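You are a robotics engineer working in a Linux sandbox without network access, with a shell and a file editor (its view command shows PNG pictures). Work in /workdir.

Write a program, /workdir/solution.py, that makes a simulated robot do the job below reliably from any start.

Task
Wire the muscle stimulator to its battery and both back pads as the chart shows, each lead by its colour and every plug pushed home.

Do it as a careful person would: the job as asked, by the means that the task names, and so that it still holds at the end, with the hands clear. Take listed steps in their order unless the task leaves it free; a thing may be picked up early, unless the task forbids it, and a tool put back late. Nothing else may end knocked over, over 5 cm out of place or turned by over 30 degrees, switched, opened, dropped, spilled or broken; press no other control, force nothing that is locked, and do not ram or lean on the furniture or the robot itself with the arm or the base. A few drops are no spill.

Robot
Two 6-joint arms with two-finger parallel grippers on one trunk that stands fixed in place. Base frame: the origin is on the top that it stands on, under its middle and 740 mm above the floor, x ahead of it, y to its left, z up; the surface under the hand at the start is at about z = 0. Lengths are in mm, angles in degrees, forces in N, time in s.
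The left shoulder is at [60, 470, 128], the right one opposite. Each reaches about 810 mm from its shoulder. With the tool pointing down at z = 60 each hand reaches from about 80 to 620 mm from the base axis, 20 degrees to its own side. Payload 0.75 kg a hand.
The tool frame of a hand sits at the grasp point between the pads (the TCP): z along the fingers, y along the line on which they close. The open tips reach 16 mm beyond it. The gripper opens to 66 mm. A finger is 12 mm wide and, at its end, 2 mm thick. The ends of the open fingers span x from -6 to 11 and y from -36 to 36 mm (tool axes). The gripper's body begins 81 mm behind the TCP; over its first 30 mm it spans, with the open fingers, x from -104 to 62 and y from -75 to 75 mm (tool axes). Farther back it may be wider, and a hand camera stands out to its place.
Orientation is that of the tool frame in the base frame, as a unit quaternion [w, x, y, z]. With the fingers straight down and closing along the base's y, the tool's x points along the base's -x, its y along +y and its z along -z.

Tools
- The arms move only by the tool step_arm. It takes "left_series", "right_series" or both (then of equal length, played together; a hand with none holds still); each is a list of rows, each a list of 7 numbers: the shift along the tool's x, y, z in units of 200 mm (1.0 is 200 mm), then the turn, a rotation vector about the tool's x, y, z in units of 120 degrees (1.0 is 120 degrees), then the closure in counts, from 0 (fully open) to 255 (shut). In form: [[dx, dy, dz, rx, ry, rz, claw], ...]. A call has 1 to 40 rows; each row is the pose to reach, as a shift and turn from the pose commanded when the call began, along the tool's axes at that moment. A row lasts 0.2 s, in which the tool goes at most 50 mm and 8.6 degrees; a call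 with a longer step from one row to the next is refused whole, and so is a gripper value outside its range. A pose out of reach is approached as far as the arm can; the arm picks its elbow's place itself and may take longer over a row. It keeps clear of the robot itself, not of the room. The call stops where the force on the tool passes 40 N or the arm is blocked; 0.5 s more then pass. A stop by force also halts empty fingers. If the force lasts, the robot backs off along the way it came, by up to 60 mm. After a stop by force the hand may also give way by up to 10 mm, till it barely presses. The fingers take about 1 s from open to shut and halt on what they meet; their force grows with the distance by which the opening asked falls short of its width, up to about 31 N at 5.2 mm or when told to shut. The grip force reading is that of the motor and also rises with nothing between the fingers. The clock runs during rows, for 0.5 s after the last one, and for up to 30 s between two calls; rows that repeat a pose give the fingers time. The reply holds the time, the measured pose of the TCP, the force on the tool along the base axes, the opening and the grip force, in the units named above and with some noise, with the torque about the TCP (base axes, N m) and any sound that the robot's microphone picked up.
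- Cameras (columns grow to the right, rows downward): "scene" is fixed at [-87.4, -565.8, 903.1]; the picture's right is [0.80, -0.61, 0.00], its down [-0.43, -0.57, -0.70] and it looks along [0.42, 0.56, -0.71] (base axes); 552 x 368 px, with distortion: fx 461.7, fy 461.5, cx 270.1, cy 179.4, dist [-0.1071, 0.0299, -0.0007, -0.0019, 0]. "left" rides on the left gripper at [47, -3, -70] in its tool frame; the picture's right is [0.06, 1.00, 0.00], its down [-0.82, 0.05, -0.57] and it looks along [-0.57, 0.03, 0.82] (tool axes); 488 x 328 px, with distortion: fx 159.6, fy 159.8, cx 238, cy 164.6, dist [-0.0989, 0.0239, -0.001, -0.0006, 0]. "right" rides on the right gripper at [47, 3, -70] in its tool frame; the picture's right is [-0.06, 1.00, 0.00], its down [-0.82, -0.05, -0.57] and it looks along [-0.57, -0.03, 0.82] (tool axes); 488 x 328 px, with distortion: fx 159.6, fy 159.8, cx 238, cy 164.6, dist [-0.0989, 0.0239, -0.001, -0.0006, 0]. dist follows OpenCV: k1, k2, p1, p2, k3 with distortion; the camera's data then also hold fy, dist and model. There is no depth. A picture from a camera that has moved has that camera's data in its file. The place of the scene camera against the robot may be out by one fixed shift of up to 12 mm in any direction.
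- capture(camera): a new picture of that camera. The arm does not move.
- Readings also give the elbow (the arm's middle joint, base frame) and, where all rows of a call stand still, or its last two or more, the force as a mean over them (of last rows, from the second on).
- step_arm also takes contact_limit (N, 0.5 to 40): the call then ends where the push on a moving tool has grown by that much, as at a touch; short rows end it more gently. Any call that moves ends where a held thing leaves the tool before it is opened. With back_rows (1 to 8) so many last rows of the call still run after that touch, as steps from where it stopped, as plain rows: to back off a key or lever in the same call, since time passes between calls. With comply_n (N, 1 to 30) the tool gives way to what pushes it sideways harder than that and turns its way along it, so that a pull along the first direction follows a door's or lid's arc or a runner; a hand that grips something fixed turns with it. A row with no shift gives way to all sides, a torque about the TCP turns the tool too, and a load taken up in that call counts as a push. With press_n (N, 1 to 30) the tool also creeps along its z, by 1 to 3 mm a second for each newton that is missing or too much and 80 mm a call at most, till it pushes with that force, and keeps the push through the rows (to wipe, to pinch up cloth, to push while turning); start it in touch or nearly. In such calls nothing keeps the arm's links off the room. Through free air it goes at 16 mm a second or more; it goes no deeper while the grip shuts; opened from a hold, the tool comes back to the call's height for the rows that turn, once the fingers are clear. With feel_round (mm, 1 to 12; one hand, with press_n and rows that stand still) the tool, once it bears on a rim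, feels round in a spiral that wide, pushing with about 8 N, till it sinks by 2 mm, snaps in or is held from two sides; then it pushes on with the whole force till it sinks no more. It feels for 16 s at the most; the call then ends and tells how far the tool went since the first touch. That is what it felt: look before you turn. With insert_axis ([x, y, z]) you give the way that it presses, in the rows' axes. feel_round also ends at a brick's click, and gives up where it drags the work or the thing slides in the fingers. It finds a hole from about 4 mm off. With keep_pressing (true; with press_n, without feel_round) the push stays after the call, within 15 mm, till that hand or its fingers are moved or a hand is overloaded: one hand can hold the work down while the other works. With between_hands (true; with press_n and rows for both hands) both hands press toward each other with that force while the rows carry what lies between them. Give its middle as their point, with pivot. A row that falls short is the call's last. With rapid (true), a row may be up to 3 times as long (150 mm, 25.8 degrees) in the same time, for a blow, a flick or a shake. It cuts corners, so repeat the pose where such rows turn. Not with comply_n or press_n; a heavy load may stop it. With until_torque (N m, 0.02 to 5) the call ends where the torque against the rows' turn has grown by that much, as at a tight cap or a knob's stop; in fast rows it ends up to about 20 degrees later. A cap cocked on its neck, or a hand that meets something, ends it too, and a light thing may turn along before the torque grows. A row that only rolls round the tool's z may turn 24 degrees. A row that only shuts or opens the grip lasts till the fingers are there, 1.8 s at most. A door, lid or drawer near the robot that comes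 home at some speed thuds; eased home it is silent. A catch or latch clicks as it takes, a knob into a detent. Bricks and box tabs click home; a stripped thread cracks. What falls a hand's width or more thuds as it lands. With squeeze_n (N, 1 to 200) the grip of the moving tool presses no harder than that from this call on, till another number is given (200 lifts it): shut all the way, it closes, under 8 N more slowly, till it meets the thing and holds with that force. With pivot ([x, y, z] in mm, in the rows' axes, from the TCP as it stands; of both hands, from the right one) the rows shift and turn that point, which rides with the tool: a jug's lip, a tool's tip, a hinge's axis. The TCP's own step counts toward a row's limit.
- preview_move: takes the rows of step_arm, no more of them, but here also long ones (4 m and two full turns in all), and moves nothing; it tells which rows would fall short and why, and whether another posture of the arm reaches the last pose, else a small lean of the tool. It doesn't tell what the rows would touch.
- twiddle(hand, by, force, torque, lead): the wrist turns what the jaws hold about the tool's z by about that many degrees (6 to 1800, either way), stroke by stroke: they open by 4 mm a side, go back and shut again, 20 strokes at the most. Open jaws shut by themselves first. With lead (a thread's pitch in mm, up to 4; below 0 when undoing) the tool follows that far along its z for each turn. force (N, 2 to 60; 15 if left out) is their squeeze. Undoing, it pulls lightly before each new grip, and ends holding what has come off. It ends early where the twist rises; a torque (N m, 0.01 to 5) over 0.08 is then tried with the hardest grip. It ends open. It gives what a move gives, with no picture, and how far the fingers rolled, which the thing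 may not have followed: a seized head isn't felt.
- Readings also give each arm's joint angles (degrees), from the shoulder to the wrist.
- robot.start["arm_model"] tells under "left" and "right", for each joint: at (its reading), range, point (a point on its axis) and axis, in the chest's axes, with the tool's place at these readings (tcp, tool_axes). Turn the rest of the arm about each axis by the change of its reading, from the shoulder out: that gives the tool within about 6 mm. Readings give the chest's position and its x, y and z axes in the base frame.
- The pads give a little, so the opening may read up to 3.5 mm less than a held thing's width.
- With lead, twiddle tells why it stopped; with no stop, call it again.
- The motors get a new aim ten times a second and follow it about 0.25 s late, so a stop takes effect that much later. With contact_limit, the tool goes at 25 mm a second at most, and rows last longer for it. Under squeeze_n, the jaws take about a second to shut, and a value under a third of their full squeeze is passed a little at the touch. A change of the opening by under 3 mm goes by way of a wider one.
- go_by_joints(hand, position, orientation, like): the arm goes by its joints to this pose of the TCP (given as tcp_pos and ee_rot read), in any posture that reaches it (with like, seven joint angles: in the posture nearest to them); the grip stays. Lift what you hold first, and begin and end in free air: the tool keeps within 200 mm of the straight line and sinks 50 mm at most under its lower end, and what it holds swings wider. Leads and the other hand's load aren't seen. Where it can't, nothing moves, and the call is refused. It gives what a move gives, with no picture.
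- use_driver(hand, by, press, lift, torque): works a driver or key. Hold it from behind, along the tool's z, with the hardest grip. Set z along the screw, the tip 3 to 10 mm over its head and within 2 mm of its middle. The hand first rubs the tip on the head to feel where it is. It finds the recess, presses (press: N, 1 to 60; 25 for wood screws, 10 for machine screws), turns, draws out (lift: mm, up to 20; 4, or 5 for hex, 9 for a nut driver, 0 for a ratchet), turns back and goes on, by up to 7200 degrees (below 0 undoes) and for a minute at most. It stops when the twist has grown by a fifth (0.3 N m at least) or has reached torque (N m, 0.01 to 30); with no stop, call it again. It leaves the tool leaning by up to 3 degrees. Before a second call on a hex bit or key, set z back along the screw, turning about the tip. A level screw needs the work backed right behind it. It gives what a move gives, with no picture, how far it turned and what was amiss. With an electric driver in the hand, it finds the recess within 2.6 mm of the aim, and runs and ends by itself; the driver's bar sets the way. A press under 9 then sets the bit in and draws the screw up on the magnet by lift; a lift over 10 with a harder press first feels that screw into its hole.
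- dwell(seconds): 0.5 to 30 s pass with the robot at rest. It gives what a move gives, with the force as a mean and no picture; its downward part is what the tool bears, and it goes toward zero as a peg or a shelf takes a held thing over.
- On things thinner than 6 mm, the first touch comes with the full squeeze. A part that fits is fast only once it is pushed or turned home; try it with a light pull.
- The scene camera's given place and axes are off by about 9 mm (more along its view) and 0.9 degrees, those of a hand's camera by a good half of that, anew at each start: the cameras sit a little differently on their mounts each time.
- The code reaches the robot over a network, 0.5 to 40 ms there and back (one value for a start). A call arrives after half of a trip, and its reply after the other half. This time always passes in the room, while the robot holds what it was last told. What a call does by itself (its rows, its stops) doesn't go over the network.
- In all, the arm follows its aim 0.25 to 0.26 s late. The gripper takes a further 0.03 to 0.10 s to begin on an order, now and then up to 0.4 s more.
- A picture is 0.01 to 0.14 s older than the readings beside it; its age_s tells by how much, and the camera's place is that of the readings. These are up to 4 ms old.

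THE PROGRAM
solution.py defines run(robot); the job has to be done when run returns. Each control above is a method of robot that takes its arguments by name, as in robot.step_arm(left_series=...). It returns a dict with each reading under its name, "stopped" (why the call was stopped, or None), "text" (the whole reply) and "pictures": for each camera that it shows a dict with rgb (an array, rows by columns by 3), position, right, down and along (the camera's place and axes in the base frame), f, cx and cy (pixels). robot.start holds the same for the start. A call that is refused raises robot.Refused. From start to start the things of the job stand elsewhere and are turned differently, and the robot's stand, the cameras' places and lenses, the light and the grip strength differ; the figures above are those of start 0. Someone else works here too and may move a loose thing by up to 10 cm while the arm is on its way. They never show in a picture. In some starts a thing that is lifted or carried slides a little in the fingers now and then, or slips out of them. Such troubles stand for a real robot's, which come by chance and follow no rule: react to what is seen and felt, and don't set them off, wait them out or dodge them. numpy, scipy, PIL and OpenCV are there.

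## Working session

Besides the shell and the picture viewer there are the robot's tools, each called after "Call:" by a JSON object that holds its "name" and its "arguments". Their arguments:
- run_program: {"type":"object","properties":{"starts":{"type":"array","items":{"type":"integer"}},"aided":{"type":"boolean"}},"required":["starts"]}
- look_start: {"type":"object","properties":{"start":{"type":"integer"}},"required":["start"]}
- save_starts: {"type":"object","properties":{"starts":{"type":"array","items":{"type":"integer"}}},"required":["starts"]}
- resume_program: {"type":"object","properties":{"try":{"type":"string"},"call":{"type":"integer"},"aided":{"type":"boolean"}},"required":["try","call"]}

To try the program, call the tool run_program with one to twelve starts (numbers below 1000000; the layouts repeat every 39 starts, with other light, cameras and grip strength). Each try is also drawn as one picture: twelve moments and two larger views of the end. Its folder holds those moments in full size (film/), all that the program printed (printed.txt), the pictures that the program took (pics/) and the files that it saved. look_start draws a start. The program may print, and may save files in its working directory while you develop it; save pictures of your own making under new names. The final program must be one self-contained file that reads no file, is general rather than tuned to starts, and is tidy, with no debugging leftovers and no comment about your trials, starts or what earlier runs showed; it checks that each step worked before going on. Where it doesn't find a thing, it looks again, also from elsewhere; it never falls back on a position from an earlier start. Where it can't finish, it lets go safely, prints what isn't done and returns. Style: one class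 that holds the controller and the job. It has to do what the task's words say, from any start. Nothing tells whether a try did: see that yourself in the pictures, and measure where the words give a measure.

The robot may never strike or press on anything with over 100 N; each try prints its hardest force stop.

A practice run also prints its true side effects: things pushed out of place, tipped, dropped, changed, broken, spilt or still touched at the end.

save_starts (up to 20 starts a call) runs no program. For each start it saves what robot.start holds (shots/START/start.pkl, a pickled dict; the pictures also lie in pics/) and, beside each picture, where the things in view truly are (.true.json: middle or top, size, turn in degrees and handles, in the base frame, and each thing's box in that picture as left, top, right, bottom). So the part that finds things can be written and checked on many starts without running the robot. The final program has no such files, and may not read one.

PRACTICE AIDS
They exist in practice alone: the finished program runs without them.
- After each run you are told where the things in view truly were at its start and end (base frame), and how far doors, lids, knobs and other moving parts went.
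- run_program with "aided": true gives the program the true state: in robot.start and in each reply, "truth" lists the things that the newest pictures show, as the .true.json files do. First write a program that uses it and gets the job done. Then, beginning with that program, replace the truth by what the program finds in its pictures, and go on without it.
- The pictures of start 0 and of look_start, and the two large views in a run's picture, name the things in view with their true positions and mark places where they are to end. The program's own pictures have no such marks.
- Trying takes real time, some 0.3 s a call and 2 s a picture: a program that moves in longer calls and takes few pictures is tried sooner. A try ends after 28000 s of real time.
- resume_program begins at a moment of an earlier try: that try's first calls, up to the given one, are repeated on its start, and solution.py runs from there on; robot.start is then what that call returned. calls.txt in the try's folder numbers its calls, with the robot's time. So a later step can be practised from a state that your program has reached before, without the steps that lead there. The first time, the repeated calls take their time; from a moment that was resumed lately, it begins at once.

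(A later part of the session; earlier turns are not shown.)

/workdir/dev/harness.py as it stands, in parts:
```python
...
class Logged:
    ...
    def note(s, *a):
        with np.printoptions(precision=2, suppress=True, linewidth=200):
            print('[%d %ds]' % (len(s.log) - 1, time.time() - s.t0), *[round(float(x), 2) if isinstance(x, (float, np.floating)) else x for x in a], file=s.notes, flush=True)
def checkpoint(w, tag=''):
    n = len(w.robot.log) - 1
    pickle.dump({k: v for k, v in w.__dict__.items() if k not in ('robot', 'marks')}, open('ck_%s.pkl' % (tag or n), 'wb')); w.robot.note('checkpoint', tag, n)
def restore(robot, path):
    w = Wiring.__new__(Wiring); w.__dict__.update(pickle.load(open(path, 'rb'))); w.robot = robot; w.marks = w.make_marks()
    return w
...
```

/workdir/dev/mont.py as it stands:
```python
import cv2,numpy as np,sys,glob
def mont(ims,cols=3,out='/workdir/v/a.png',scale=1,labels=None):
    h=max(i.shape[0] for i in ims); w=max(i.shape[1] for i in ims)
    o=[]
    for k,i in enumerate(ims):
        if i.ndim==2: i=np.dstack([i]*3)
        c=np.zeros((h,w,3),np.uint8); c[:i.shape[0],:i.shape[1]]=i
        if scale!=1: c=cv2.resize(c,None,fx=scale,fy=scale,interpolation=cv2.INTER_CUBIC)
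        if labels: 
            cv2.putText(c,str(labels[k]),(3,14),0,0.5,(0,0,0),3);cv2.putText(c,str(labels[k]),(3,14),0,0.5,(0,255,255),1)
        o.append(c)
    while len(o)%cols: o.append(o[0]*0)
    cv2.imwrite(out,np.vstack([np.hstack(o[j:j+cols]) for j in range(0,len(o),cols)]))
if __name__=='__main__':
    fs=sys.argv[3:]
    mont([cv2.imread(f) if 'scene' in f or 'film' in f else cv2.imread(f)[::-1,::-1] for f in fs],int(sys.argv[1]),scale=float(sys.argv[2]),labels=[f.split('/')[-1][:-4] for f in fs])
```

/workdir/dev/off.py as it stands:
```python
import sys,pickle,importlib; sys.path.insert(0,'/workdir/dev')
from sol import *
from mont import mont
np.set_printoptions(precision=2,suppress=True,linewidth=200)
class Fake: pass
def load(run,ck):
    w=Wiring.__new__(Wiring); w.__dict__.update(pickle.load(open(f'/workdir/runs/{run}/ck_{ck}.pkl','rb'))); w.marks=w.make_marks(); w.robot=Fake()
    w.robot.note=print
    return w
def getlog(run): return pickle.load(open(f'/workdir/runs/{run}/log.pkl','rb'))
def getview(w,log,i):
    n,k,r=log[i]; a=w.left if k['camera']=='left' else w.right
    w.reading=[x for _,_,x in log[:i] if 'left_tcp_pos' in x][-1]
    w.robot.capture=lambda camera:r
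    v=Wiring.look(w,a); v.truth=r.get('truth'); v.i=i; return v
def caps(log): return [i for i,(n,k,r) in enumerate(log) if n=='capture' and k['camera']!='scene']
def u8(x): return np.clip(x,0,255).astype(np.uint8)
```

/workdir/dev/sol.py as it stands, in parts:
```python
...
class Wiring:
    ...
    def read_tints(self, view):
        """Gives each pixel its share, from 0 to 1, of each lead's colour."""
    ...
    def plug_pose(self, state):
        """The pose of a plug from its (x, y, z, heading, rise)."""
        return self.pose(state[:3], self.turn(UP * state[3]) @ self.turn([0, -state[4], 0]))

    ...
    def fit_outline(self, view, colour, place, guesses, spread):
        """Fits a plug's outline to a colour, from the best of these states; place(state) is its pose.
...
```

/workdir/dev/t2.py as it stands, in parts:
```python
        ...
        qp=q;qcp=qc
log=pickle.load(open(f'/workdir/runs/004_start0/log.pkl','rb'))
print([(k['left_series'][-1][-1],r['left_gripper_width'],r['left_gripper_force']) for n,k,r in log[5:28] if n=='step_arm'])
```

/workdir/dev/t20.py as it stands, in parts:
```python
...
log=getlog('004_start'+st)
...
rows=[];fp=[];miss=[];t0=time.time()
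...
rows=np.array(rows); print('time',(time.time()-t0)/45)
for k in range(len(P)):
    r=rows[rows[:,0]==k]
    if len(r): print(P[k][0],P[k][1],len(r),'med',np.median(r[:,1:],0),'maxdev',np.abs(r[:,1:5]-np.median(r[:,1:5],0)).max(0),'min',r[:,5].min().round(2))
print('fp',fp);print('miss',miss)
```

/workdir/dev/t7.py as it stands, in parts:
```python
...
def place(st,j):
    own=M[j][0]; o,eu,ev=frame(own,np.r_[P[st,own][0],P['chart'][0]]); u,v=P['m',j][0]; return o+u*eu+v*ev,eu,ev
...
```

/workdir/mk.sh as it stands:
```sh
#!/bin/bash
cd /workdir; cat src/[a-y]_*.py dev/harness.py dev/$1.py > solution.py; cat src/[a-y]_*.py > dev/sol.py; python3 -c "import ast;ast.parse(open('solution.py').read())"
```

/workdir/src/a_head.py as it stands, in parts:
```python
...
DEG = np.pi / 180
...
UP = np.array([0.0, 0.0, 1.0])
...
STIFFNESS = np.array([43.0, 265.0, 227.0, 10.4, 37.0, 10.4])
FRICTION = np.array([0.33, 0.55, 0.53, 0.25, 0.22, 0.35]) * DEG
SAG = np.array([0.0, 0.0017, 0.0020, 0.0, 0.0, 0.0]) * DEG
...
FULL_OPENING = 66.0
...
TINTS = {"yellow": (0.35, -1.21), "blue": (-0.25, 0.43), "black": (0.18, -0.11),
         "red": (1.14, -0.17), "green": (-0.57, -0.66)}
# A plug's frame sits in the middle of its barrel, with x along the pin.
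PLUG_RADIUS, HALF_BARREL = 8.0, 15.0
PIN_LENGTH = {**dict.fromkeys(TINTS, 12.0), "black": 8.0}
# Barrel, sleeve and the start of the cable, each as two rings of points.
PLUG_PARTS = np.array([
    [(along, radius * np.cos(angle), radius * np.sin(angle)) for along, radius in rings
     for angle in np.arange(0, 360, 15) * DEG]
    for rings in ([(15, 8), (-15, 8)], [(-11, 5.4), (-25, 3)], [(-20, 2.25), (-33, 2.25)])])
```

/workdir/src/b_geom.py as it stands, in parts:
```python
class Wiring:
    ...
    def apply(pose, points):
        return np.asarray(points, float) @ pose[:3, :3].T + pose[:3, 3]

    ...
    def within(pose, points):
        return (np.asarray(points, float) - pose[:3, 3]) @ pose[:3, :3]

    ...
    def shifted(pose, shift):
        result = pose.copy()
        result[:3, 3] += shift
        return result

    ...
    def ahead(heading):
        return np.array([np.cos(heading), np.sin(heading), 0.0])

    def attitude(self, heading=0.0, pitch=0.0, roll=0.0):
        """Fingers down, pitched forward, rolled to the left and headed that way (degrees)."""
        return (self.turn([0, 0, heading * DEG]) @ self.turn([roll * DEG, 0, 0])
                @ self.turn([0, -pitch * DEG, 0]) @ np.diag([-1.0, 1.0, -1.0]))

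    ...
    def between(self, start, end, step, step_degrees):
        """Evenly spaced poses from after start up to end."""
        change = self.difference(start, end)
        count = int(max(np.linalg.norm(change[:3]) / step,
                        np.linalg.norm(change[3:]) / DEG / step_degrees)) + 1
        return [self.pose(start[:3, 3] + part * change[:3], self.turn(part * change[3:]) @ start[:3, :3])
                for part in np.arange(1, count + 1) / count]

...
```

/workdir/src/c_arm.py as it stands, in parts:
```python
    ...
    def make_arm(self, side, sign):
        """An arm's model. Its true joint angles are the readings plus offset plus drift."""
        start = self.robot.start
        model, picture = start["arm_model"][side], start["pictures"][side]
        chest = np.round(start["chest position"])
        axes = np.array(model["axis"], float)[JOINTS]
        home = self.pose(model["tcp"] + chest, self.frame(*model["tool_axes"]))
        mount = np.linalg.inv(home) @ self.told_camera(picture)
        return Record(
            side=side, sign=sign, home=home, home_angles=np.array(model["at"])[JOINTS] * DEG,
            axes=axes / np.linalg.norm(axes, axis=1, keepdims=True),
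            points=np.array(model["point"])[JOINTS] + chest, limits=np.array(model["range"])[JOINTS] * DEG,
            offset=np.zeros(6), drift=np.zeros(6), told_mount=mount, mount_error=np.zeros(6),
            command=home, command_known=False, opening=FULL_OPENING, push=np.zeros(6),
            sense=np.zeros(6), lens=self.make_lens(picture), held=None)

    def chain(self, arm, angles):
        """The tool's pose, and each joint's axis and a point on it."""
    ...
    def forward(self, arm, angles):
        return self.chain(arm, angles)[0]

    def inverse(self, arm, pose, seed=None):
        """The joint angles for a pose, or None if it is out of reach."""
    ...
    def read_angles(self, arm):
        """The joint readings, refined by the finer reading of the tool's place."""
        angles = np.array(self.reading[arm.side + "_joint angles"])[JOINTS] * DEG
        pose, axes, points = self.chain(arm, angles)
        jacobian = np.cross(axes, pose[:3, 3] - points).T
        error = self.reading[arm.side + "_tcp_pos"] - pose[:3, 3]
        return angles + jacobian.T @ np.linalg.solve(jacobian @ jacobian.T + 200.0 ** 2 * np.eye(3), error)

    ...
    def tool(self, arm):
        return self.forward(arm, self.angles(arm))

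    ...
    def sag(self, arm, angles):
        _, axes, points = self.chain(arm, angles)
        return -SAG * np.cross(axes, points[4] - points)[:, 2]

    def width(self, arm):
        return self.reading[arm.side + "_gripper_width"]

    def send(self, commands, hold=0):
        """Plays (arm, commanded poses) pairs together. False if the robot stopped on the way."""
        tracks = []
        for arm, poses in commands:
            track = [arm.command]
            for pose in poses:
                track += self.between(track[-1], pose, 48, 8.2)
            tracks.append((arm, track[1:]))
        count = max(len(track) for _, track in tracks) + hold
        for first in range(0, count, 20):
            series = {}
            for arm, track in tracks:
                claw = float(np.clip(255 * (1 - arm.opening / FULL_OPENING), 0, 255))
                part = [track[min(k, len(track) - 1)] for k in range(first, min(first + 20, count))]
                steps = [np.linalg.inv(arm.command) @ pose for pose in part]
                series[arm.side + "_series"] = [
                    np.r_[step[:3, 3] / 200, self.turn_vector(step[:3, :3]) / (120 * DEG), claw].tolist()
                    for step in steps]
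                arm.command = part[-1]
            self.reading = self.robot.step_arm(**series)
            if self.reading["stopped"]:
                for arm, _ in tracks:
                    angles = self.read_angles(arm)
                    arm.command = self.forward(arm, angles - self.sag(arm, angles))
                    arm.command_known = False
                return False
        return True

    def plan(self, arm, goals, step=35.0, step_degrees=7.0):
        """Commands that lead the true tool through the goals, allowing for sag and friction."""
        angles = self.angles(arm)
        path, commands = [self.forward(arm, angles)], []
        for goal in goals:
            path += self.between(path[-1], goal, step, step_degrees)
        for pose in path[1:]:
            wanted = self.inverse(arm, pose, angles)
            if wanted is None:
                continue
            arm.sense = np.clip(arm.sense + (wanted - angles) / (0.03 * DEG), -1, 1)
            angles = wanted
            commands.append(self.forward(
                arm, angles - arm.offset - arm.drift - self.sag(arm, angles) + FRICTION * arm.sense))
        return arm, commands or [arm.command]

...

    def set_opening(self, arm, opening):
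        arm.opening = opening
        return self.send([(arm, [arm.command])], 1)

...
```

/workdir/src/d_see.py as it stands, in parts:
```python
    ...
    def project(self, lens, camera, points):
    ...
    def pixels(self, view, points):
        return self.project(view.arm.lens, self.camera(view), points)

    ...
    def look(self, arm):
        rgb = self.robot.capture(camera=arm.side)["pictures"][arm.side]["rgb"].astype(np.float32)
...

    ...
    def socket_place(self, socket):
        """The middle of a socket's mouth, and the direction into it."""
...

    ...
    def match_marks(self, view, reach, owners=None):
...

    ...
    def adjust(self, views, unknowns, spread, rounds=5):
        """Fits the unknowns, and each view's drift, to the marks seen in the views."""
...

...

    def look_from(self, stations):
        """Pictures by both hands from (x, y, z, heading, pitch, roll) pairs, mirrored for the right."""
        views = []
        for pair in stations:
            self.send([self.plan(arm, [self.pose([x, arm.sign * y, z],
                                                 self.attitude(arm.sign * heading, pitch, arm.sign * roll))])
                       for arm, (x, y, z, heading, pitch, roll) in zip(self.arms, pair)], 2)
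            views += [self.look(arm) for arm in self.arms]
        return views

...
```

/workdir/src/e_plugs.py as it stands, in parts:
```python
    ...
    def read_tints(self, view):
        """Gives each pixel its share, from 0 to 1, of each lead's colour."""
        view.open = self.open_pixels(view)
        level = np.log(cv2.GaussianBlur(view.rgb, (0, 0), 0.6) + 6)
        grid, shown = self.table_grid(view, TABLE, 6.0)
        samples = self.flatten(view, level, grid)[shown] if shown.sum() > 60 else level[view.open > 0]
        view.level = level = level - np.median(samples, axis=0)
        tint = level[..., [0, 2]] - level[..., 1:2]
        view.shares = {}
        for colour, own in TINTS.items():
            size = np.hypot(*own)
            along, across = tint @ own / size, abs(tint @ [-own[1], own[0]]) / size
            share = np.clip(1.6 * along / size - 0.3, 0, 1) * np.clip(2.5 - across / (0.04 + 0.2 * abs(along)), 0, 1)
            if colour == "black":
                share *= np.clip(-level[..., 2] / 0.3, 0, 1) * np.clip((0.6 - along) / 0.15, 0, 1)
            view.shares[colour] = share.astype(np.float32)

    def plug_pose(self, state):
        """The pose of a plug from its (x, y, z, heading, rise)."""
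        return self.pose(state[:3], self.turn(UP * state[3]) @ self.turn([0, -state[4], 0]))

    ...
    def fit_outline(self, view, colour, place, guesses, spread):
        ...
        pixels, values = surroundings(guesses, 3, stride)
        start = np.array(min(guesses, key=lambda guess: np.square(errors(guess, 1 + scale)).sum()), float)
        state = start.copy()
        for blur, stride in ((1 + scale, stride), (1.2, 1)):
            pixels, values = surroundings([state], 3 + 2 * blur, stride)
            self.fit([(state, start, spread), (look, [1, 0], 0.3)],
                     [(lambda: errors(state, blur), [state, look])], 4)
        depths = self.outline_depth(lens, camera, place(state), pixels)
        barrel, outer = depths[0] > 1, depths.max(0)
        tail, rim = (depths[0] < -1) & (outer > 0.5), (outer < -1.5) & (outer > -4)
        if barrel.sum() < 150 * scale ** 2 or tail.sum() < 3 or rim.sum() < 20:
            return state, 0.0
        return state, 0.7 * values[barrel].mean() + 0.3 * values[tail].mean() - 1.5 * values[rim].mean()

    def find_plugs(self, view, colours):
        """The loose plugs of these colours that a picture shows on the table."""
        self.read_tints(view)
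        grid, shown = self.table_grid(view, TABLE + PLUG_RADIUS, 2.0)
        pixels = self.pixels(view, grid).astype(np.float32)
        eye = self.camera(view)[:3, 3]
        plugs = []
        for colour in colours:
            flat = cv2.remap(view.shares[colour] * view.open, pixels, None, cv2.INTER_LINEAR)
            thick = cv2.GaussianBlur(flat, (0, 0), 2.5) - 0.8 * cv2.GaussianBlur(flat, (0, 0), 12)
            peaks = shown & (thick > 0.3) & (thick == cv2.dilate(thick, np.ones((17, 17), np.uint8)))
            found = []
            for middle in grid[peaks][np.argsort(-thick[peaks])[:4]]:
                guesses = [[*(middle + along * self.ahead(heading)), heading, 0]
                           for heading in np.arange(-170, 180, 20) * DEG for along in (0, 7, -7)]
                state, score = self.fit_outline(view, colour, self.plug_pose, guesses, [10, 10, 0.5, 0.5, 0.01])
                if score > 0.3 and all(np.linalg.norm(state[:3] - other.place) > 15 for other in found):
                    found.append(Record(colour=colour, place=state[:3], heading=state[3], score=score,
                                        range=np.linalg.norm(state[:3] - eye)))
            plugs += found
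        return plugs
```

View /workdir/v/a.png

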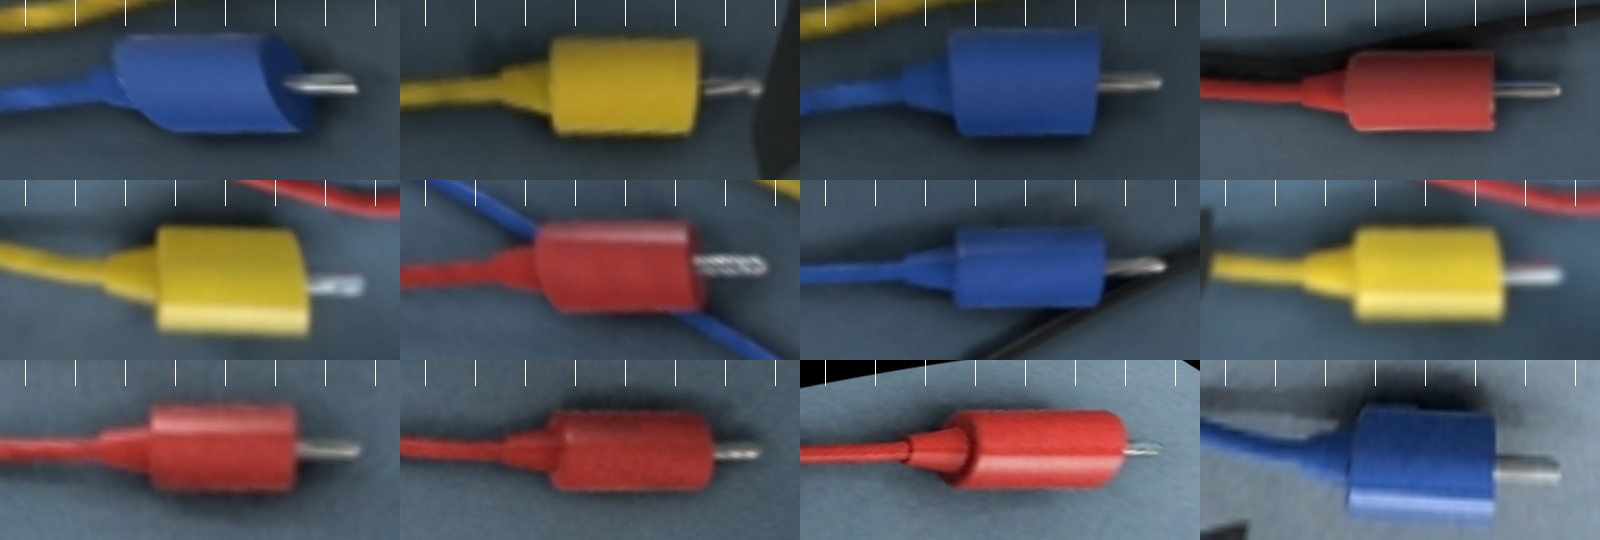

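```bash
cd /workdir; grep -A8 '"black plug"' shots/0/pics/000_scene.true.json | tr -d ' \n' | cut -c1-200; python3 - <<'E'
import pickle
print([(t['name'],t['size']) for t in pickle.load(open('/workdir/runs/004_start0/log.pkl','rb'))[0][2]['truth'] if 'black' in t['name']])
p='src/a_head.py'; s=open(p).read()
s=s.replace("8.0, 15.0","8.0, 14.0").replace("TINTS, 12.0), \"black\": 8.0","TINTS, 14.0), \"black\": 9.0")
s=s.replace("[(15, 8), (-15, 8)], [(-11, 5.4), (-25, 3)], [(-20, 2.25), (-33, 2.25)]","[(13.8, 8), (-13.6, 8)], [(-10, 6), (-24, 3.2)], [(-20, 2.4), (-33, 2.4)]")
open(p,'w').write(s)
p='src/e_plugs.py'; s=open(p).read()
a=s.index("        view.shares = {}"); b=s.index("    def plug_pose")
s=s[:a]+'''        view.shares = {}
        for colour, own in TINTS.items():
            size = np.hypot(*own)
            along, across = tint @ own / size, abs(tint @ [-own[1], own[0]]) / size
            view.shares[colour] = np.float32(np.clip(1.6 * along / size - 0.3, 0, 1)
                                             * np.clip(2.5 - across / (0.04 + 0.2 * abs(along)), 0, 1))
        coloured = cv2.dilate(np.linalg.norm(tint - TINTS["black"], axis=2), np.ones((3, 3), np.uint8))
        view.shares["black"] = np.float32(
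            np.clip((level[..., 0] - 1.22 * level[..., 2] - 0.1) / 0.22, 0, 1)
            * np.clip(0.6 - level[..., 2] / 0.3, 0, 1) * np.clip((0.6 - coloured) / 0.15, 0, 1))

'''+s[b:]
a=s.index("        barrel, outer ="); b=s.index("    def find_plugs")
s=s[:a]+'''        front, back = self.project(lens, camera, self.apply(place(state), [(10, 0, 0), (-10, 0, 0)]))
        aside = abs((pixels - back) @ ((front - back)[::-1] * [1, -1]))
        barrel, outer = depths[0] > 1, depths.max(0)
        tail, rim = (depths[0] < -1) & (outer > 0.5), (outer < -1.5) & (outer > -4)
        if barrel.sum() < 150 * scale ** 2 or tail.sum() < 3 or rim.sum() < 20:
            return state, 0.0
        middle = aside < 0.5 * aside[barrel].max()
        nose = rim & middle & ((pixels - front) @ (front - back) > 0)
        spill = max(1.5 * values[rim].mean(), values[nose].sum() / (nose.sum() + 1))
        return state, 0.8 * values[barrel & ~middle].mean() + 0.2 * values[tail].mean() - spill

'''+s[b:]
s=s.replace("(thick > 0.3)","(thick > 0.35)")
open(p,'w').write(s)
E
./mk.sh x2; cd dev; python3 - <<'E'
s=open('t20.py').read()
a=s.index("for k in range(len(P)):\n    r=")
s=s[:a]+'''for k in range(len(P)):
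    r=rows[rows[:,0]==k]
    if len(r): print(P[k][0][:3],len(r),'dy %.1f sc %.2f/%.2f'%(np.median(r[:,2]),np.median(r[:,5]),r[:,5].min()),np.abs(r[:,[1,2,4]]-np.median(r[:,[1,2,4]],0)).max(0).round(),end='; ')
print('\\nfp',len(fp),sorted(fp,key=lambda x:-x[3])[:6]);print('miss',miss[:6])
'''
open('t20.py','w').write(s)
E
python3 t20.py 21 >/tmp/a & python3 t20.py 2 >/tmp/b; wait; cat /tmp/a /tmp/b; python3 t20.py 0
```

```text
{"time_s":0.0,"things":[{"name":"greenlead","centre":[205.0,277.0,3.0],"corners":[[188.0,38.0,8.0],[188.0,38.0,8.0],[219.0,517.0,8.0],[219.0,517.0,8.0]],"top_z":8.0,"box":[123,142,201,250]},{"name":"g
time 0.3995519161224365
gre 6 dy -5.9 sc 0.88/0.86 [1. 2. 0.]; gre 1 dy -4.2 sc 0.73/0.73 [0. 0. 0.]; red 14 dy -5.7 sc 0.89/0.82 [1. 2. 2.]; red 9 dy 0.7 sc 0.91/0.88 [2. 2. 3.]; bla 12 dy -2.0 sc 0.80/0.60 [1. 7. 3.]; bla 7 dy 0.5 sc 0.82/0.58 [2. 3. 5.]; blu 17 dy -6.4 sc 0.91/0.85 [1. 2. 3.]; blu 8 dy 1.0 sc 0.88/0.63 [1. 9. 3.]; yel 11 dy -5.6 sc 0.91/0.80 [2. 3. 3.]; yel 6 dy 2.4 sc 0.91/0.79 [3. 2. 2.]; 
fp 181 [(97, 'red', [252.0, 209.0], 0.72), (88, 'blue', [304.0, 37.0], 0.61), (98, 'black', [283.0, -516.0], 0.61), (70, 'blue', [318.0, 41.0], 0.54), (109, 'red', [254.0, 202.0], 0.54), (49, 'blue', [307.0, 136.0], 0.51)]
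miss []
time 0.21884503894382054
gre 6 dy -3.9 sc 0.81/0.70 [1. 1. 0.]; gre 6 dy 2.0 sc 0.83/0.82 [1. 1. 0.]; red 14 dy -4.1 sc 0.91/0.79 [1. 2. 0.]; red 4 dy 2.4 sc 0.83/0.52 [1. 9. 1.]; bla 16 dy -2.3 sc 0.76/0.43 [4. 3. 4.]; bla 8 dy -0.8 sc 0.65/0.46 [2. 3. 3.]; blu 13 dy -4.5 sc 0.86/0.74 [1. 4. 3.]; blu 6 dy 1.8 sc 0.85/0.83 [1. 1. 1.]; yel 12 dy -5.0 sc 0.87/0.68 [2. 1. 4.]; yel 4 dy 1.1 sc 0.84/0.80 [1. 1. 2.]; 
fp 35 [(28, 'black', [284.0, 584.0], 0.59), (37, 'black', [383.0, 587.0], 0.57), (37, 'black', [250.0, 586.0], 0.54), (28, 'black', [314.0, 583.0], 0.5), (100, 'yellow', [376.0, 195.0], 0.5), (28, 'black', [349.0, 583.0], 0.49)]
miss []
time 0.3127478864457872
gre 3 dy -7.6 sc 0.80/0.49 [  0.   1. 179.]; red 18 dy -5.9 sc 0.89/0.86 [1. 5. 3.]; red 6 dy -2.1 sc 0.86/0.84 [1. 2. 2.]; bla 6 dy -3.5 sc 0.74/0.64 [0. 1. 1.]; bla 5 dy -2.3 sc 0.59/0.35 [  2.   3. 182.]; blu 14 dy -7.9 sc 0.89/0.75 [1. 5. 1.]; blu 9 dy -0.2 sc 0.81/0.54 [2. 4. 2.]; yel 6 dy -8.0 sc 0.92/0.85 [0. 1. 1.]; yel 9 dy -1.8 sc 0.84/0.81 [1. 2. 1.]; 
fp 107 [(73, 'blue', [294.0, 17.0], 0.62), (82, 'blue', [270.0, -54.0], 0.52), (88, 'blue', [285.0, 29.0], 0.52), (86, 'black', [296.0, -427.0], 0.5), (104, 'black', [262.0, -322.0], 0.49), (76, 'blue', [288.0, 85.0], 0.48)]
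miss [(85, 'black', [242.0, -47.0])]Traceback (most recent call last):
  File "<stdin>", line 2, in <module>
KeyError: 'size'
```

```bash
cd /workdir; python3 - <<'E'
import pickle
print([(t['name'],t.get('size')) for t in pickle.load(open('/workdir/runs/004_start0/log.pkl','rb'))[0][2]['truth'] if 'black' in t['name']])
p='src/a_head.py'; s=open(p).read()
s=s.replace("8.0, 15.0","8.0, 14.0").replace("TINTS, 12.0), \"black\": 8.0","TINTS, 14.0), \"black\": 9.0")
s=s.replace("[(15, 8), (-15, 8)], [(-11, 5.4), (-25, 3)], [(-20, 2.25), (-33, 2.25)]","[(13.8, 8), (-13.6, 8)], [(-10, 6), (-24, 3.2)], [(-20, 2.4), (-33, 2.4)]")
open(p,'w').write(s)
p='src/e_plugs.py'; s=open(p).read()
a=s.index("        view.shares = {}"); b=s.index("    def plug_pose")
s=s[:a]+'''        view.shares = {}
        for colour, own in TINTS.items():
            size = np.hypot(*own)
            along, across = tint @ own / size, abs(tint @ [-own[1], own[0]]) / size
            view.shares[colour] = np.float32(np.clip(1.6 * along / size - 0.3, 0, 1)
                                             * np.clip(2.5 - across / (0.04 + 0.2 * abs(along)), 0, 1))
        coloured = cv2.dilate(np.linalg.norm(tint - TINTS["black"], axis=2), np.ones((3, 3), np.uint8))
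        view.shares["black"] = np.float32(
            np.clip((level[..., 0] - 1.22 * level[..., 2] - 0.1) / 0.22, 0, 1)
            * np.clip(0.6 - level[..., 2] / 0.3, 0, 1) * np.clip((0.6 - coloured) / 0.15, 0, 1))

'''+s[b:]
a=s.index("        barrel, outer ="); b=s.index("    def find_plugs")
s=s[:a]+'''        front, back = self.project(lens, camera, self.apply(place(state), [(10, 0, 0), (-10, 0, 0)]))
        aside = abs((pixels - back) @ ((front - back)[::-1] * [1, -1]))
        barrel, outer = depths[0] > 1, depths.max(0)
        tail, rim = (depths[0] < -1) & (outer > 0.5), (outer < -1.5) & (outer > -4)
        if barrel.sum() < 150 * scale ** 2 or tail.sum() < 3 or rim.sum() < 20:
            return state, 0.0
        middle = aside < 0.5 * aside[barrel].max()
        nose = rim & middle & ((pixels - front) @ (front - back) > 0)
        spill = max(1.5 * values[rim].mean(), values[nose].sum() / (nose.sum() + 1))
        return state, 0.8 * values[barrel & ~middle].mean() + 0.2 * values[tail].mean() - spill

'''+s[b:]
s=s.replace("(thick > 0.3)","(thick > 0.35)")
open(p,'w').write(s)
E
./mk.sh x2; cd dev
python3 t20.py 21 >/tmp/a & python3 t20.py 2 >/tmp/b; wait; cat /tmp/a /tmp/b; python3 t20.py 0
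```

```text
[('black lead', None), ('black plug', [16.0, 16.0, 48.0]), ('black plug', [16.0, 16.0, 48.0])]
time 0.32524203194512263
gre 6 dy -5.4 sc 0.87/0.83 [1. 2. 0.]; gre 1 dy -3.2 sc 0.83/0.83 [0. 0. 0.]; red 14 dy -4.9 sc 0.89/0.79 [1. 2. 2.]; red 9 dy 0.2 sc 0.90/0.84 [2. 3. 3.]; bla 13 dy -2.7 sc 0.81/0.49 [1. 5. 1.]; bla 9 dy -0.6 sc 0.78/0.57 [2. 4. 5.]; blu 18 dy -5.7 sc 0.91/0.85 [2. 3. 4.]; blu 7 dy -0.2 sc 0.89/0.85 [2. 3. 3.]; yel 11 dy -4.8 sc 0.92/0.79 [2. 4. 4.]; yel 7 dy 1.5 sc 0.92/0.83 [3. 2. 2.]; 
fp 12 [(61, 'blue', [313.0, 76.0], 0.68), (88, 'blue', [304.0, 37.0], 0.6), (97, 'red', [252.0, 209.0], 0.55), (38, 'blue', [311.0, 133.0], 0.53), (44, 'yellow', [355.0, -95.0], 0.52), (86, 'red', [297.0, -153.0], 0.52)]
miss []
time 0.17257212003072103
gre 6 dy -3.0 sc 0.82/0.64 [1. 2. 0.]; gre 6 dy 1.3 sc 0.81/0.75 [1. 2. 0.]; red 14 dy -3.7 sc 0.91/0.75 [1. 2. 1.]; red 3 dy 1.9 sc 0.76/0.76 [1. 1. 0.]; bla 16 dy -2.1 sc 0.62/0.30 [1. 3. 2.]; bla 9 dy -1.6 sc 0.68/0.47 [2. 4. 3.]; blu 12 dy -3.9 sc 0.79/0.66 [1. 5. 3.]; blu 6 dy 1.4 sc 0.81/0.77 [2. 1. 1.]; yel 12 dy -4.3 sc 0.83/0.67 [1. 1. 4.]; yel 4 dy 0.4 sc 0.81/0.78 [1. 1. 2.]; 
fp 4 [(109, 'black', [374.0, 162.0], 0.49), (61, 'black', [374.0, 162.0], 0.46), (34, 'black', [264.0, 588.0], 0.34), (97, 'black', [382.0, -71.0], 0.34)]
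miss []
time 0.22437696986728245
gre 2 dy -8.1 sc 0.78/0.75 [0. 0. 0.]; gre 1 dy 1.6 sc 0.55/0.55 [0. 0. 0.]; red 18 dy -5.6 sc 0.85/0.79 [1. 3. 2.]; red 7 dy -3.2 sc 0.87/0.78 [3. 2. 1.]; bla 7 dy -4.6 sc 0.83/0.71 [1. 2. 1.]; bla 5 dy -3.0 sc 0.56/0.37 [1. 2. 1.]; blu 14 dy -7.4 sc 0.89/0.73 [1. 5. 1.]; blu 9 dy -0.8 sc 0.77/0.45 [1. 4. 2.]; yel 7 dy -7.4 sc 0.91/0.82 [1. 1. 2.]; yel 9 dy -2.2 sc 0.83/0.74 [2. 1. 1.]; 
fp 4 [(74, 'black', [307.0, -316.0], 0.77), (73, 'blue', [294.0, 17.0], 0.62), (103, 'black', [325.0, 375.0], 0.33), (49, 'black', [325.0, 190.0], 0.3)]
miss [(38, 'black', [242.0, -47.0])]
```

```bash
cd /workdir; python3 - <<'E'
p='src/c_arm.py'; s=open(p).read()
s=s.replace('''opening=FULL_OPENING, push=np.zeros(6),
            sense=np.zeros(6),''','''opening=FULL_OPENING, bias=np.zeros(6), friction=FRICTION.copy(),
            sense=np.zeros(6), wanted=None,''')
s=s.replace('''                    angles = self.read_angles(arm)
                    arm.command = self.forward(arm, angles - self.sag(arm, angles))
                    arm.command_known = False
''','''                    arm.command, arm.command_known = self.forward(arm, self.read_angles(arm)), False
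''')
a=s.index("    def plan("); b=s.index("    def set_opening")
s=s[:a]+'''    def command_for(self, arm, angles, torques=0.0):
        """The pose to command so that the joints stand at these angles and exert these torques."""
        lead = arm.bias + arm.friction * arm.sense - self.sag(arm, angles) + torques / STIFFNESS
        return self.forward(arm, angles - arm.offset - arm.drift + lead)

    def plan(self, arm, goals, step=35.0, step_degrees=7.0):
        """Commands that lead the true tool straight through the goals, turning it as its joints allow."""
        angles, commands = self.angles(arm), []
        for goal in goals:
            first, last = angles, self.inverse(arm, goal)
            if last is None:
                break
            start = self.forward(arm, first)[:3, 3]
            count = int(max(np.linalg.norm(goal[:3, 3] - start) / step,
                            abs(last - first).max() / DEG / step_degrees)) + 1
            for part in np.arange(1, count + 1) / count:
                seed = first + part * (last - first)
                pose = self.pose(start + part * (goal[:3, 3] - start), self.forward(arm, seed)[:3, :3])
                wanted = self.inverse(arm, pose, seed)
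                wanted = seed if wanted is None else wanted
                arm.sense = np.clip(arm.sense + (wanted - angles) / (0.05 * DEG), -1, 1)
                angles = wanted
                commands.append(self.command_for(arm, angles))
        arm.wanted = angles
        return arm, commands or [arm.command]

    def travel(self, plans, free=True):
        """Plays the plans. In free air, what each joint falls short teaches its sag and friction."""
        arrived = self.send(plans)
        for arm, _ in plans if arrived and free else []:
            short = np.clip(arm.wanted - self.angles(arm), -0.4 * DEG, 0.4 * DEG)
            arm.bias += 0.35 * short
            arm.friction = np.clip(arm.friction + 0.15 * short * arm.sense, 0.3 * FRICTION, 2 * FRICTION)
        return arrived

    def move(self, arm, *goals, step=35.0, free=True):
        return self.travel([self.plan(arm, goals, step)], free)

    def levers(self, arm, point):
        """How far, in m, a point that rides with the tool goes for a radian of each joint."""
        _, axes, points = self.chain(arm, self.angles(arm))
        return np.cross(axes, point - points) / 1000

    def exert(self, arm, goal, point, force):
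        """Leads the tool to a near goal while it pushes at the point with that force."""
        angles = self.angles(arm)
        wanted = self.inverse(arm, goal, angles)
        wanted = angles if wanted is None else wanted
        arm.sense = np.clip((wanted - angles) / (0.1 * DEG), -1, 1)
        command = self.command_for(arm, wanted, self.levers(arm, point) @ force)
        return self.send([(arm, self.between(arm.command, command, 15, 3))])

'''+s[b:]
open(p,'w').write(s)
p='src/d_see.py'; s=open(p).read()
s=s.replace('''            self.send([self.plan(arm, [self.pose([x, arm.sign * y, z],
                                                 self.attitude(arm.sign * heading, pitch, arm.sign * roll))])
                       for arm, (x, y, z, heading, pitch, roll) in zip(self.arms, pair)], 2)
''','''            self.send([self.plan(arm, [self.station(arm, *values)]) for arm, values in zip(self.arms, pair)], 2)
''')
s=s.replace('''    def look_from(self, stations):
        """Pictures by both hands from (x, y, z, heading, pitch, roll) pairs, mirrored for the right."""
''','''    def station(self, arm, x, y, z, heading=0, pitch=0, roll=0):
        """A pose that is given for the left hand, and mirrored for the right."""
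        return self.pose([x, arm.sign * y, z], self.attitude(arm.sign * heading, pitch, arm.sign * roll))

    def look_from(self, stations):
        """Pictures by both hands from pairs of stations."""
''')
open(p,'w').write(s)
p='src/a_head.py'; s=open(p).read()
s=s.replace('"black": 9.0','"black": 10.0').replace("[0.33, 0.55, 0.53, 0.25, 0.22, 0.35]","[0.3, 0.5, 0.45, 0.2, 0.18, 0.22]")
open(p,'w').write(s)
E
cat > dev/x2.py <<'E'
def experiment(L):
    w=restore(L,'/workdir/runs/005_start21/ck_front.pkl'); a=w.left
    a.bias=np.array([-.08,-.25,-.12,-.12,-.25,-.03])*DEG; a.friction=FRICTION.copy()
    def tru():
        tr=w.reading['truth']; p=[t for t in tr if t['name']=='yellow plug' and t['centre'][1]>200]; d=[t for t in tr if 'pad' in t['name']]
        if not p or not d: return ''
        p,d=p[0],d[0]; h=(d['yaw']+90)*DEG; e=np.array(d['centre'])-p['centre']
        return 'plug %s/%d pad %s %d/%d gap %.1f'%(np.int32(p['centre']),p['tilt'],np.int32(d['centre']),d['yaw']+90,d['tilt'],e@w.ahead(h)-e[2]*d['tilt']*DEG-62)
    grip0=np.linalg.inv(w.pose([0,0,0],w.attitude(0,8,0))); grip0[:3,3]=[5,0,9]
    def see():
        v=w.look(a); w.match_marks(v,6,['left pad']); p=w.places['left pad']
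        w.adjust([v],[(p,p.copy(),[.7,.7,.2*DEG])],0.2); a.drift=v.drift.copy(); w.read_tints(v); T=w.tool(a)
        st,sc=w.fit_outline(v,'yellow',lambda s:T@grip0@w.plug_pose(s),[np.zeros(5)],[3,.7,1.2,2*DEG,3*DEG])
        G=grip0@w.plug_pose(st); L.note('grip',st/[1,1,1,DEG,DEG],sc,'tip',w.apply(G,[28,0,0]),len(v.seen),v.drift/DEG)
        return G
    def aim(back,tol=.6):
        s,n=w.socket_place('A'); P=w.plug_pose([*(s-(28+back)*n),w.places['left pad'][2],0])
        for k in range(6):
            w.move(a,P@np.linalg.inv(G)); e=w.within(P,w.apply(w.tool(a)@G,[28,0,0]))-[28,0,0]; L.note('aim',e)
            if np.abs(e[1:]).max()<tol: break
    G=see(); aim(15,2); G=see(); aim(6); G=see(); aim(3)
    s,n=w.socket_place('A'); F=np.column_stack([n,np.cross(UP,n),UP])
    f=0; moved=3; start=w.tool(a)@G; free=True
    for k in range(40):
        P=w.tool(a)@G; pt=w.apply(P,[14,0,0]); depth=(pt-s)@n+14
        if depth<5 and f<3: goal=w.shifted(start,n*((P[:3,3]-start[:3,3])@n+3)); m=n; step=3
        else:
            h=np.arctan2(P[1,0],P[0,0]); m=w.ahead(h); step=np.clip(moved,1,4)
            goal=w.plug_pose([0,0,0,h,0]); off=(pt-s)@F
            goal[:3,3]=pt+step*m-F@(off*[0,0.3 if moved>1 else 0,1])-14*m
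        w.exert(a,goal@np.linalg.inv(G),pt,f*m)
        P2=w.tool(a)@G; moved=(w.apply(P2,[14,0,0])-pt)@m
        c=1000*((w.levers(a,pt)@m)**2/STIFFNESS).sum()
        L.note('f %.1f'%f,(w.apply(P2,[14,0,0])-s)@F,'h %.1f r %.1f'%(np.arctan2(P2[1,0],P2[0,0])/DEG,P2[2,0]/DEG),'F',np.round(np.array(w.reading['left_ft_force'])@F),w.width(a),tru())
        if f>=30 or w.reading['stopped']: break
        f=max(0,f+((step-moved)/c if moved>1 or f<1 else 2))
    G=see()
    for f in (15,0,0): w.exert(a,w.tool(a),pt,f*m)
    L.note(tru()); G=see()
    checkpoint(w,'in')
    w.set_opening(a,30); L.note(tru()); w.look(a)
    w.move(a,w.shifted(w.tool(a),[0,0,50])); w.set_opening(a,66); w.look(a); L.note(tru())
    w.move(a,w.pose([425,w.tool(a)[1,3]+25,110],w.attitude(70))); w.look(a)
E
./mk.sh x2
```

```text
(no output)
```

Call:
{"name": "resume_program", "arguments": {"try": "005_start21", "call": 51, "aided": true}}

```text
start 21: the program ran to its end; ended at 75 s after 41 calls; force stops 1, the hardest at 40 N; side effects: none; picture: runs/008_start21/film.png
truly, at the start (base frame, mm): green lead middle [185.0, -39.0, 3.0]; green plug middle [202.0, 225.0, 8.0], turned -3.0 degrees; green plug middle [166.0, -302.0, 8.0], turned 175.0 degrees; red lead middle [273.0, -36.0, 3.0]; red plug middle [253.0, 227.0, 8.0], turned 4.0 degrees; red plug middle [292.0, -297.0, 8.0], turned -177.0 degrees; black lead middle [269.0, 96.0, 3.0]; black plug middle [264.0, 357.0, 8.0], turned 2.0 degrees; black plug middle [262.0, -165.0, 8.0], turned 179.0 degrees; blue lead middle [325.0, -2.0, 3.0]; blue plug middle [310.0, 262.0, 8.0], turned -177.0 degrees; blue plug middle [343.0, -265.0, 8.0], turned 4.0 degrees; yellow lead middle [348.0, 96.0, 3.0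]; yellow plug middle [337.0, 360.0, 8.0], turned -178.0 degrees; yellow plug middle [361.0, -168.0, 8.0], turned 4.0 degrees; muscle stimulator middle [485.0, -6.0, 43.0], turned -90.0 degrees
truly, at the end (base frame, mm): green lead middle [185.0, -39.0, 3.0]; green plug middle [202.0, 225.0, 8.0], turned -3.0 degrees; green plug middle [166.0, -302.0, 8.0], turned 175.0 degrees; red lead middle [273.0, -36.0, 3.0]; red plug middle [253.0, 227.0, 8.0], turned 4.0 degrees; red plug middle [292.0, -297.0, 8.0], turned -177.0 degrees; black lead middle [269.0, 96.0, 3.0]; black plug middle [264.0, 357.0, 8.0], turned 2.0 degrees; black plug middle [262.0, -165.0, 8.0], turned 179.0 degrees; blue lead middle [325.0, -2.0, 3.0]; blue plug middle [309.0, 262.0, 8.0], turned 179.0 degrees; blue plug middle [342.0, -265.0, 8.0], turned 9.0 degrees; yellow lead middle [340.0, 161.0, 3.0]; yellow plug middle [411.0, 401.0, 8.0], turned -46.0 degrees; yellow plug middle [352.0, -100.0, 8.0], turned -175.0 degrees; left back pad middle [486.0, 331.0, 48.0], turned -90.0 degrees
```

```bash
cd /workdir; R=$(ls -d runs/* | tail -1); cat $R/notes.txt | cut -d' ' -f3-; python3 dev/mont.py 3 1.1 $(ls $R/pics/*left.png | tail -6)
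```

```text
grip [-1.4  -0.02  3.81  0.35  0.59] 0.77 tip [-21.91   0.15   8.64] 2 [ 0.04  0.05  0.07  0.03  0.03 -0.  ]
aim [ 0.57 -0.89 -0.49]
grip [-1.6  -0.15  3.91 -0.84  1.56] 0.76 tip [-21.78  -0.56   8.04] 2 [ 0.05  0.   -0.    0.01  0.01 -0.01]
aim [ 1.22  2.27 -0.51]
aim [ 0.74  0.83 -0.11]
aim [ 0.24 -0.36  0.03]
grip [-1.58  0.06  3.95  0.79  0.42] 0.76 tip [-21.74   0.44   8.56] 1 [0.   0.04 0.05 0.01 0.02 0.  ]
aim [-0.54 -0.19 -0.03]
f 0.0 [-16.55  -0.55  -1.09] h 10.4 r -0.1 F [-7.  3. -0.] 14.2 plug [387 343  36]/89 pad [467 328  48] 10/0 gap 14.2
f 0.7 [-16.46  -0.59  -1.39] h 10.3 r -0.1 F [-9.  3. -1.] 14.2 plug [387 343  35]/89 pad [467 328  48] 10/0 gap 14.2
f 1.8 [-16.4   -0.35  -1.21] h 9.9 r -0.2 F [-11.   2.  -3.] 14.2 plug [387 343  36]/89 pad [467 328  48] 10/0 gap 14.2
f 3.8 [-15.16   0.51  -0.64] h 8.9 r 0.1 F [-5. -3. -3.] 14.2 plug [388 344  36]/89 pad [468 328  48] 10/0 gap 14.0
f 3.7 [-14.3    1.21  -0.24] h 8.4 r 0.3 F [-11.   0.  -2.] 14.2 plug [389 345  36]/90 pad [469 328  48] 9/0 gap 14.4
f 5.7 [-11.59   2.22   0.36] h 7.1 r 0.9 F [-13.  -0.  -1.] 14.2 plug [392 347  37]/90 pad [471 329  48] 8/0 gap 13.7
f 5.1 [-4.81  5.92  1.29] h 6.1 r 1.0 F [-14.   4.   1.] 14.2 plug [398 352  38]/90 pad [475 331  48] 5/0 gap 12.9
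f 3.5 [-0.56  6.09  0.26] h 5.4 r 0.4 F [-15.   5.   2.] 14.2 plug [402 353  37]/90 pad [479 331  48] 3/0 gap 13.7
f 3.4 [ 3.37  6.51 -0.17] h 5.1 r 0.2 F [-14.   6.   3.] 14.2 plug [406 354  37]/90 pad [482 331  48] 2/0 gap 13.2
f 3.5 [ 5.42  6.7  -0.61] h 4.8 r 0.4 F [-16.   5.   5.] 14.2 plug [407 354  36]/91 pad [484 331  48] 1/0 gap 14.6
f 4.3 [ 8.68  7.63 -0.47] h 4.3 r 0.6 F [-15.   5.   0.] 14.2 plug [410 356  36]/92 pad [486 331  48] 0/0 gap 14.0
f 3.8 [ 8.96  7.75 -0.66] h 4.0 r 0.0 F [-20.   7.   4.] 14.2 plug [410 356  36]/92 pad [486 331  48] 0/0 gap 14.0
f 5.8 [ 8.97  7.96 -0.95] h 3.2 r 0.1 F [-8. -2.  2.] 14.2 plug [411 357  36]/92 pad [486 331  48] 0/0 gap 13.0
f 7.8 [ 9.15  8.29 -1.09] h 2.0 r 0.1 F [-14.  -1.   1.] 14.2 plug [411 357  36]/92 pad [486 331  48] 0/0 gap 13.0
f 9.8 [ 9.41  9.16 -1.14] h 0.5 r 0.1 F [-18.  -0.   1.] 14.2 plug [411 358  36]/93 pad [486 331  48] 0/0 gap 13.0
f 11.8 [10.49  9.43 -1.61] h -1.6 r 0.5 F [-19.  -1.   3.] 14.2 plug [411 359  35]/94 pad [486 331  48] 0/0 gap 13.0
f 11.8 [11.27  9.89 -2.08] h -3.4 r 0.4 F [-28.   6.   3.] 14.2 plug [411 360  34]/96 pad [486 331  48] 0/0 gap 13.0
f 13.8 [12.76 10.01 -2.33] h -5.7 r 0.6 F [-22.   0.  -3.] 14.2 plug [411 361  34]/97 pad [486 331  48] 0/0 gap 13.0
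f 13.6 [13.65  9.99 -2.8 ] h -7.0 r 0.6 F [-28.   7.   1.] 14.2 plug [411 361  34]/98 pad [486 331  48] 0/0 gap 13.0
f 15.6 [15.28 10.11 -3.21] h -9.0 r 0.8 F [-24.   5.  -3.] 14.5 plug [411 362  33]/100 pad [486 331  48] 0/0 gap 13.0
step_arm SAYS ['stopped in row 1 (left hand): the force on the tool passed its limit at 40 N (the readings are from after the stop); the commanded pose is now the measured one'] stopped in row 1 (left hand): the force on the tool passed its limit at 40 N (the readings are from after the stop); the commanded pose is now the measured one
f 15.3 [16.22  9.62 -3.74] h -10.2 r 0.7 F [-2.  1.  0.] 14.2 plug [411 363  32]/101 pad [486 331  48] 0/0 gap 13.0
grip [-6.4  -0.08  2.18 -0.02  3.02] 0.95 tip [-16.86  -0.09   8.38] 0 [0.   0.04 0.05 0.01 0.02 0.  ]
plug [411 363  32]/103 pad [486 331  48] 0/0 gap 13.0
grip [-6.32 -0.01  1.81 -0.24  3.43] 0.95 tip [-16.9   -0.13   8.56] 0 [0.   0.04 0.05 0.01 0.02 0.  ]
checkpoint in 34
plug [411 401   8]/90 pad [486 331  48] 0/0 gap 13.0
plug [411 401   8]/90 pad [486 331  48] 0/0 gap 13.0
```

View /workdir/v/a.png

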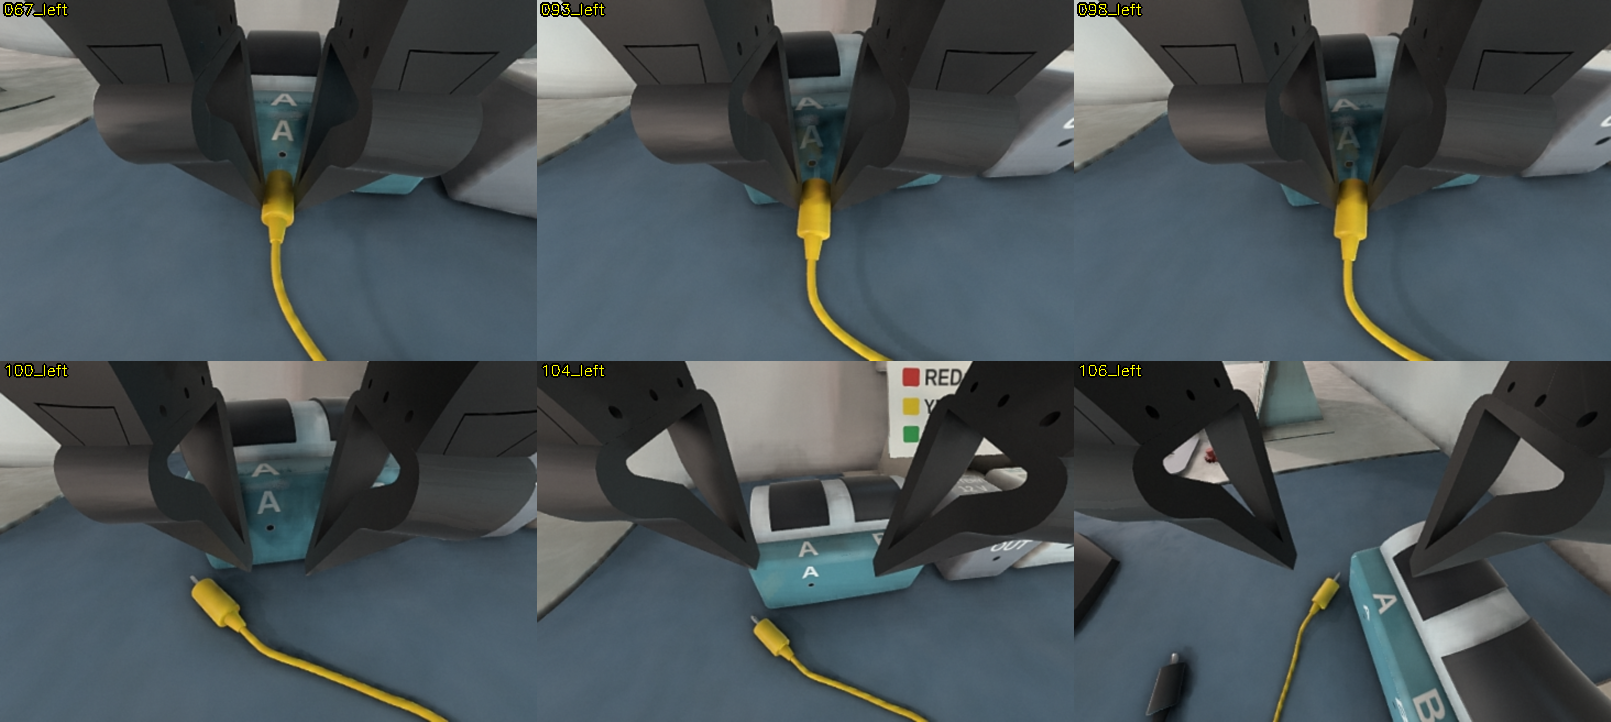

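```bash
cd /workdir/dev; cat >> off.py <<'E'
def overlay(w,v,pose,img,k=6,half=(40,52),col=(0,0,255),pin=28):
    c=np.int32(w.pixels(v,pose[:3,3])); lo=np.maximum(c-half,0); hi=lo+2*np.array(half)
    im=cv2.resize(u8(img)[lo[1]:hi[1],lo[0]:hi[0]],None,fx=k,fy=k,interpolation=cv2.INTER_CUBIC)
    im=np.dstack([im]*3) if im.ndim==2 else im[...,::-1].copy()
    to=lambda p:np.int32((w.pixels(v,w.apply(pose,p))-lo+.5)*k)
    for part in PLUG_PARTS: cv2.polylines(im,[cv2.convexHull(to(part))],True,col)
    cv2.circle(im,to([pin,0,0]).tolist(),3,col)
    return im[::-1,::-1]
E
cat > t23.py <<'E'
from off import *
w=load('005_start21','front'); log=getlog('008_start21'); a=w.left
grip0=np.linalg.inv(w.pose([0,0,0],w.attitude(0,8,0))); grip0[:3,3]=[5,0,9]
ims=[]
for i in (caps(log)[0],caps(log)[4]):
    v=getview(w,log,i); w.read_tints(v); T=w.tool(a)
    st,sc=w.fit_outline(v,'yellow',lambda s:T@grip0@w.plug_pose(s),[np.zeros(5)],[3,.7,1.2,2*DEG,3*DEG]); print(st,sc)
    st2,sc=w.fit_outline(v,'yellow',lambda s:T@grip0@w.plug_pose(s),[np.array([0,0,.5,0,0 if i<5 else 12*DEG])],[3,.7,.01,2*DEG,.01*DEG]); print(st2,sc)
    ims+=[overlay(w,v,T@grip0@w.plug_pose(st),v.shares['yellow']*(100+155*v.open)+30*v.open,k=5),overlay(w,v,T@grip0@w.plug_pose(st),v.rgb*1.3,k=5),overlay(w,v,T@grip0@w.plug_pose(st2),v.rgb*1.3,k=5)]
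mont(ims,3)
E
python3 t23.py
```

```text
[-1.41 -0.02  3.81  0.01  0.01] 0.76933503
[ 1.06 -0.02  0.5   0.    0.  ] 0.85957295
[-6.33 -0.01  1.82 -0.    0.06] 0.94681495
[-5.99  0.03  0.5  -0.01  0.21] 0.8938287
```

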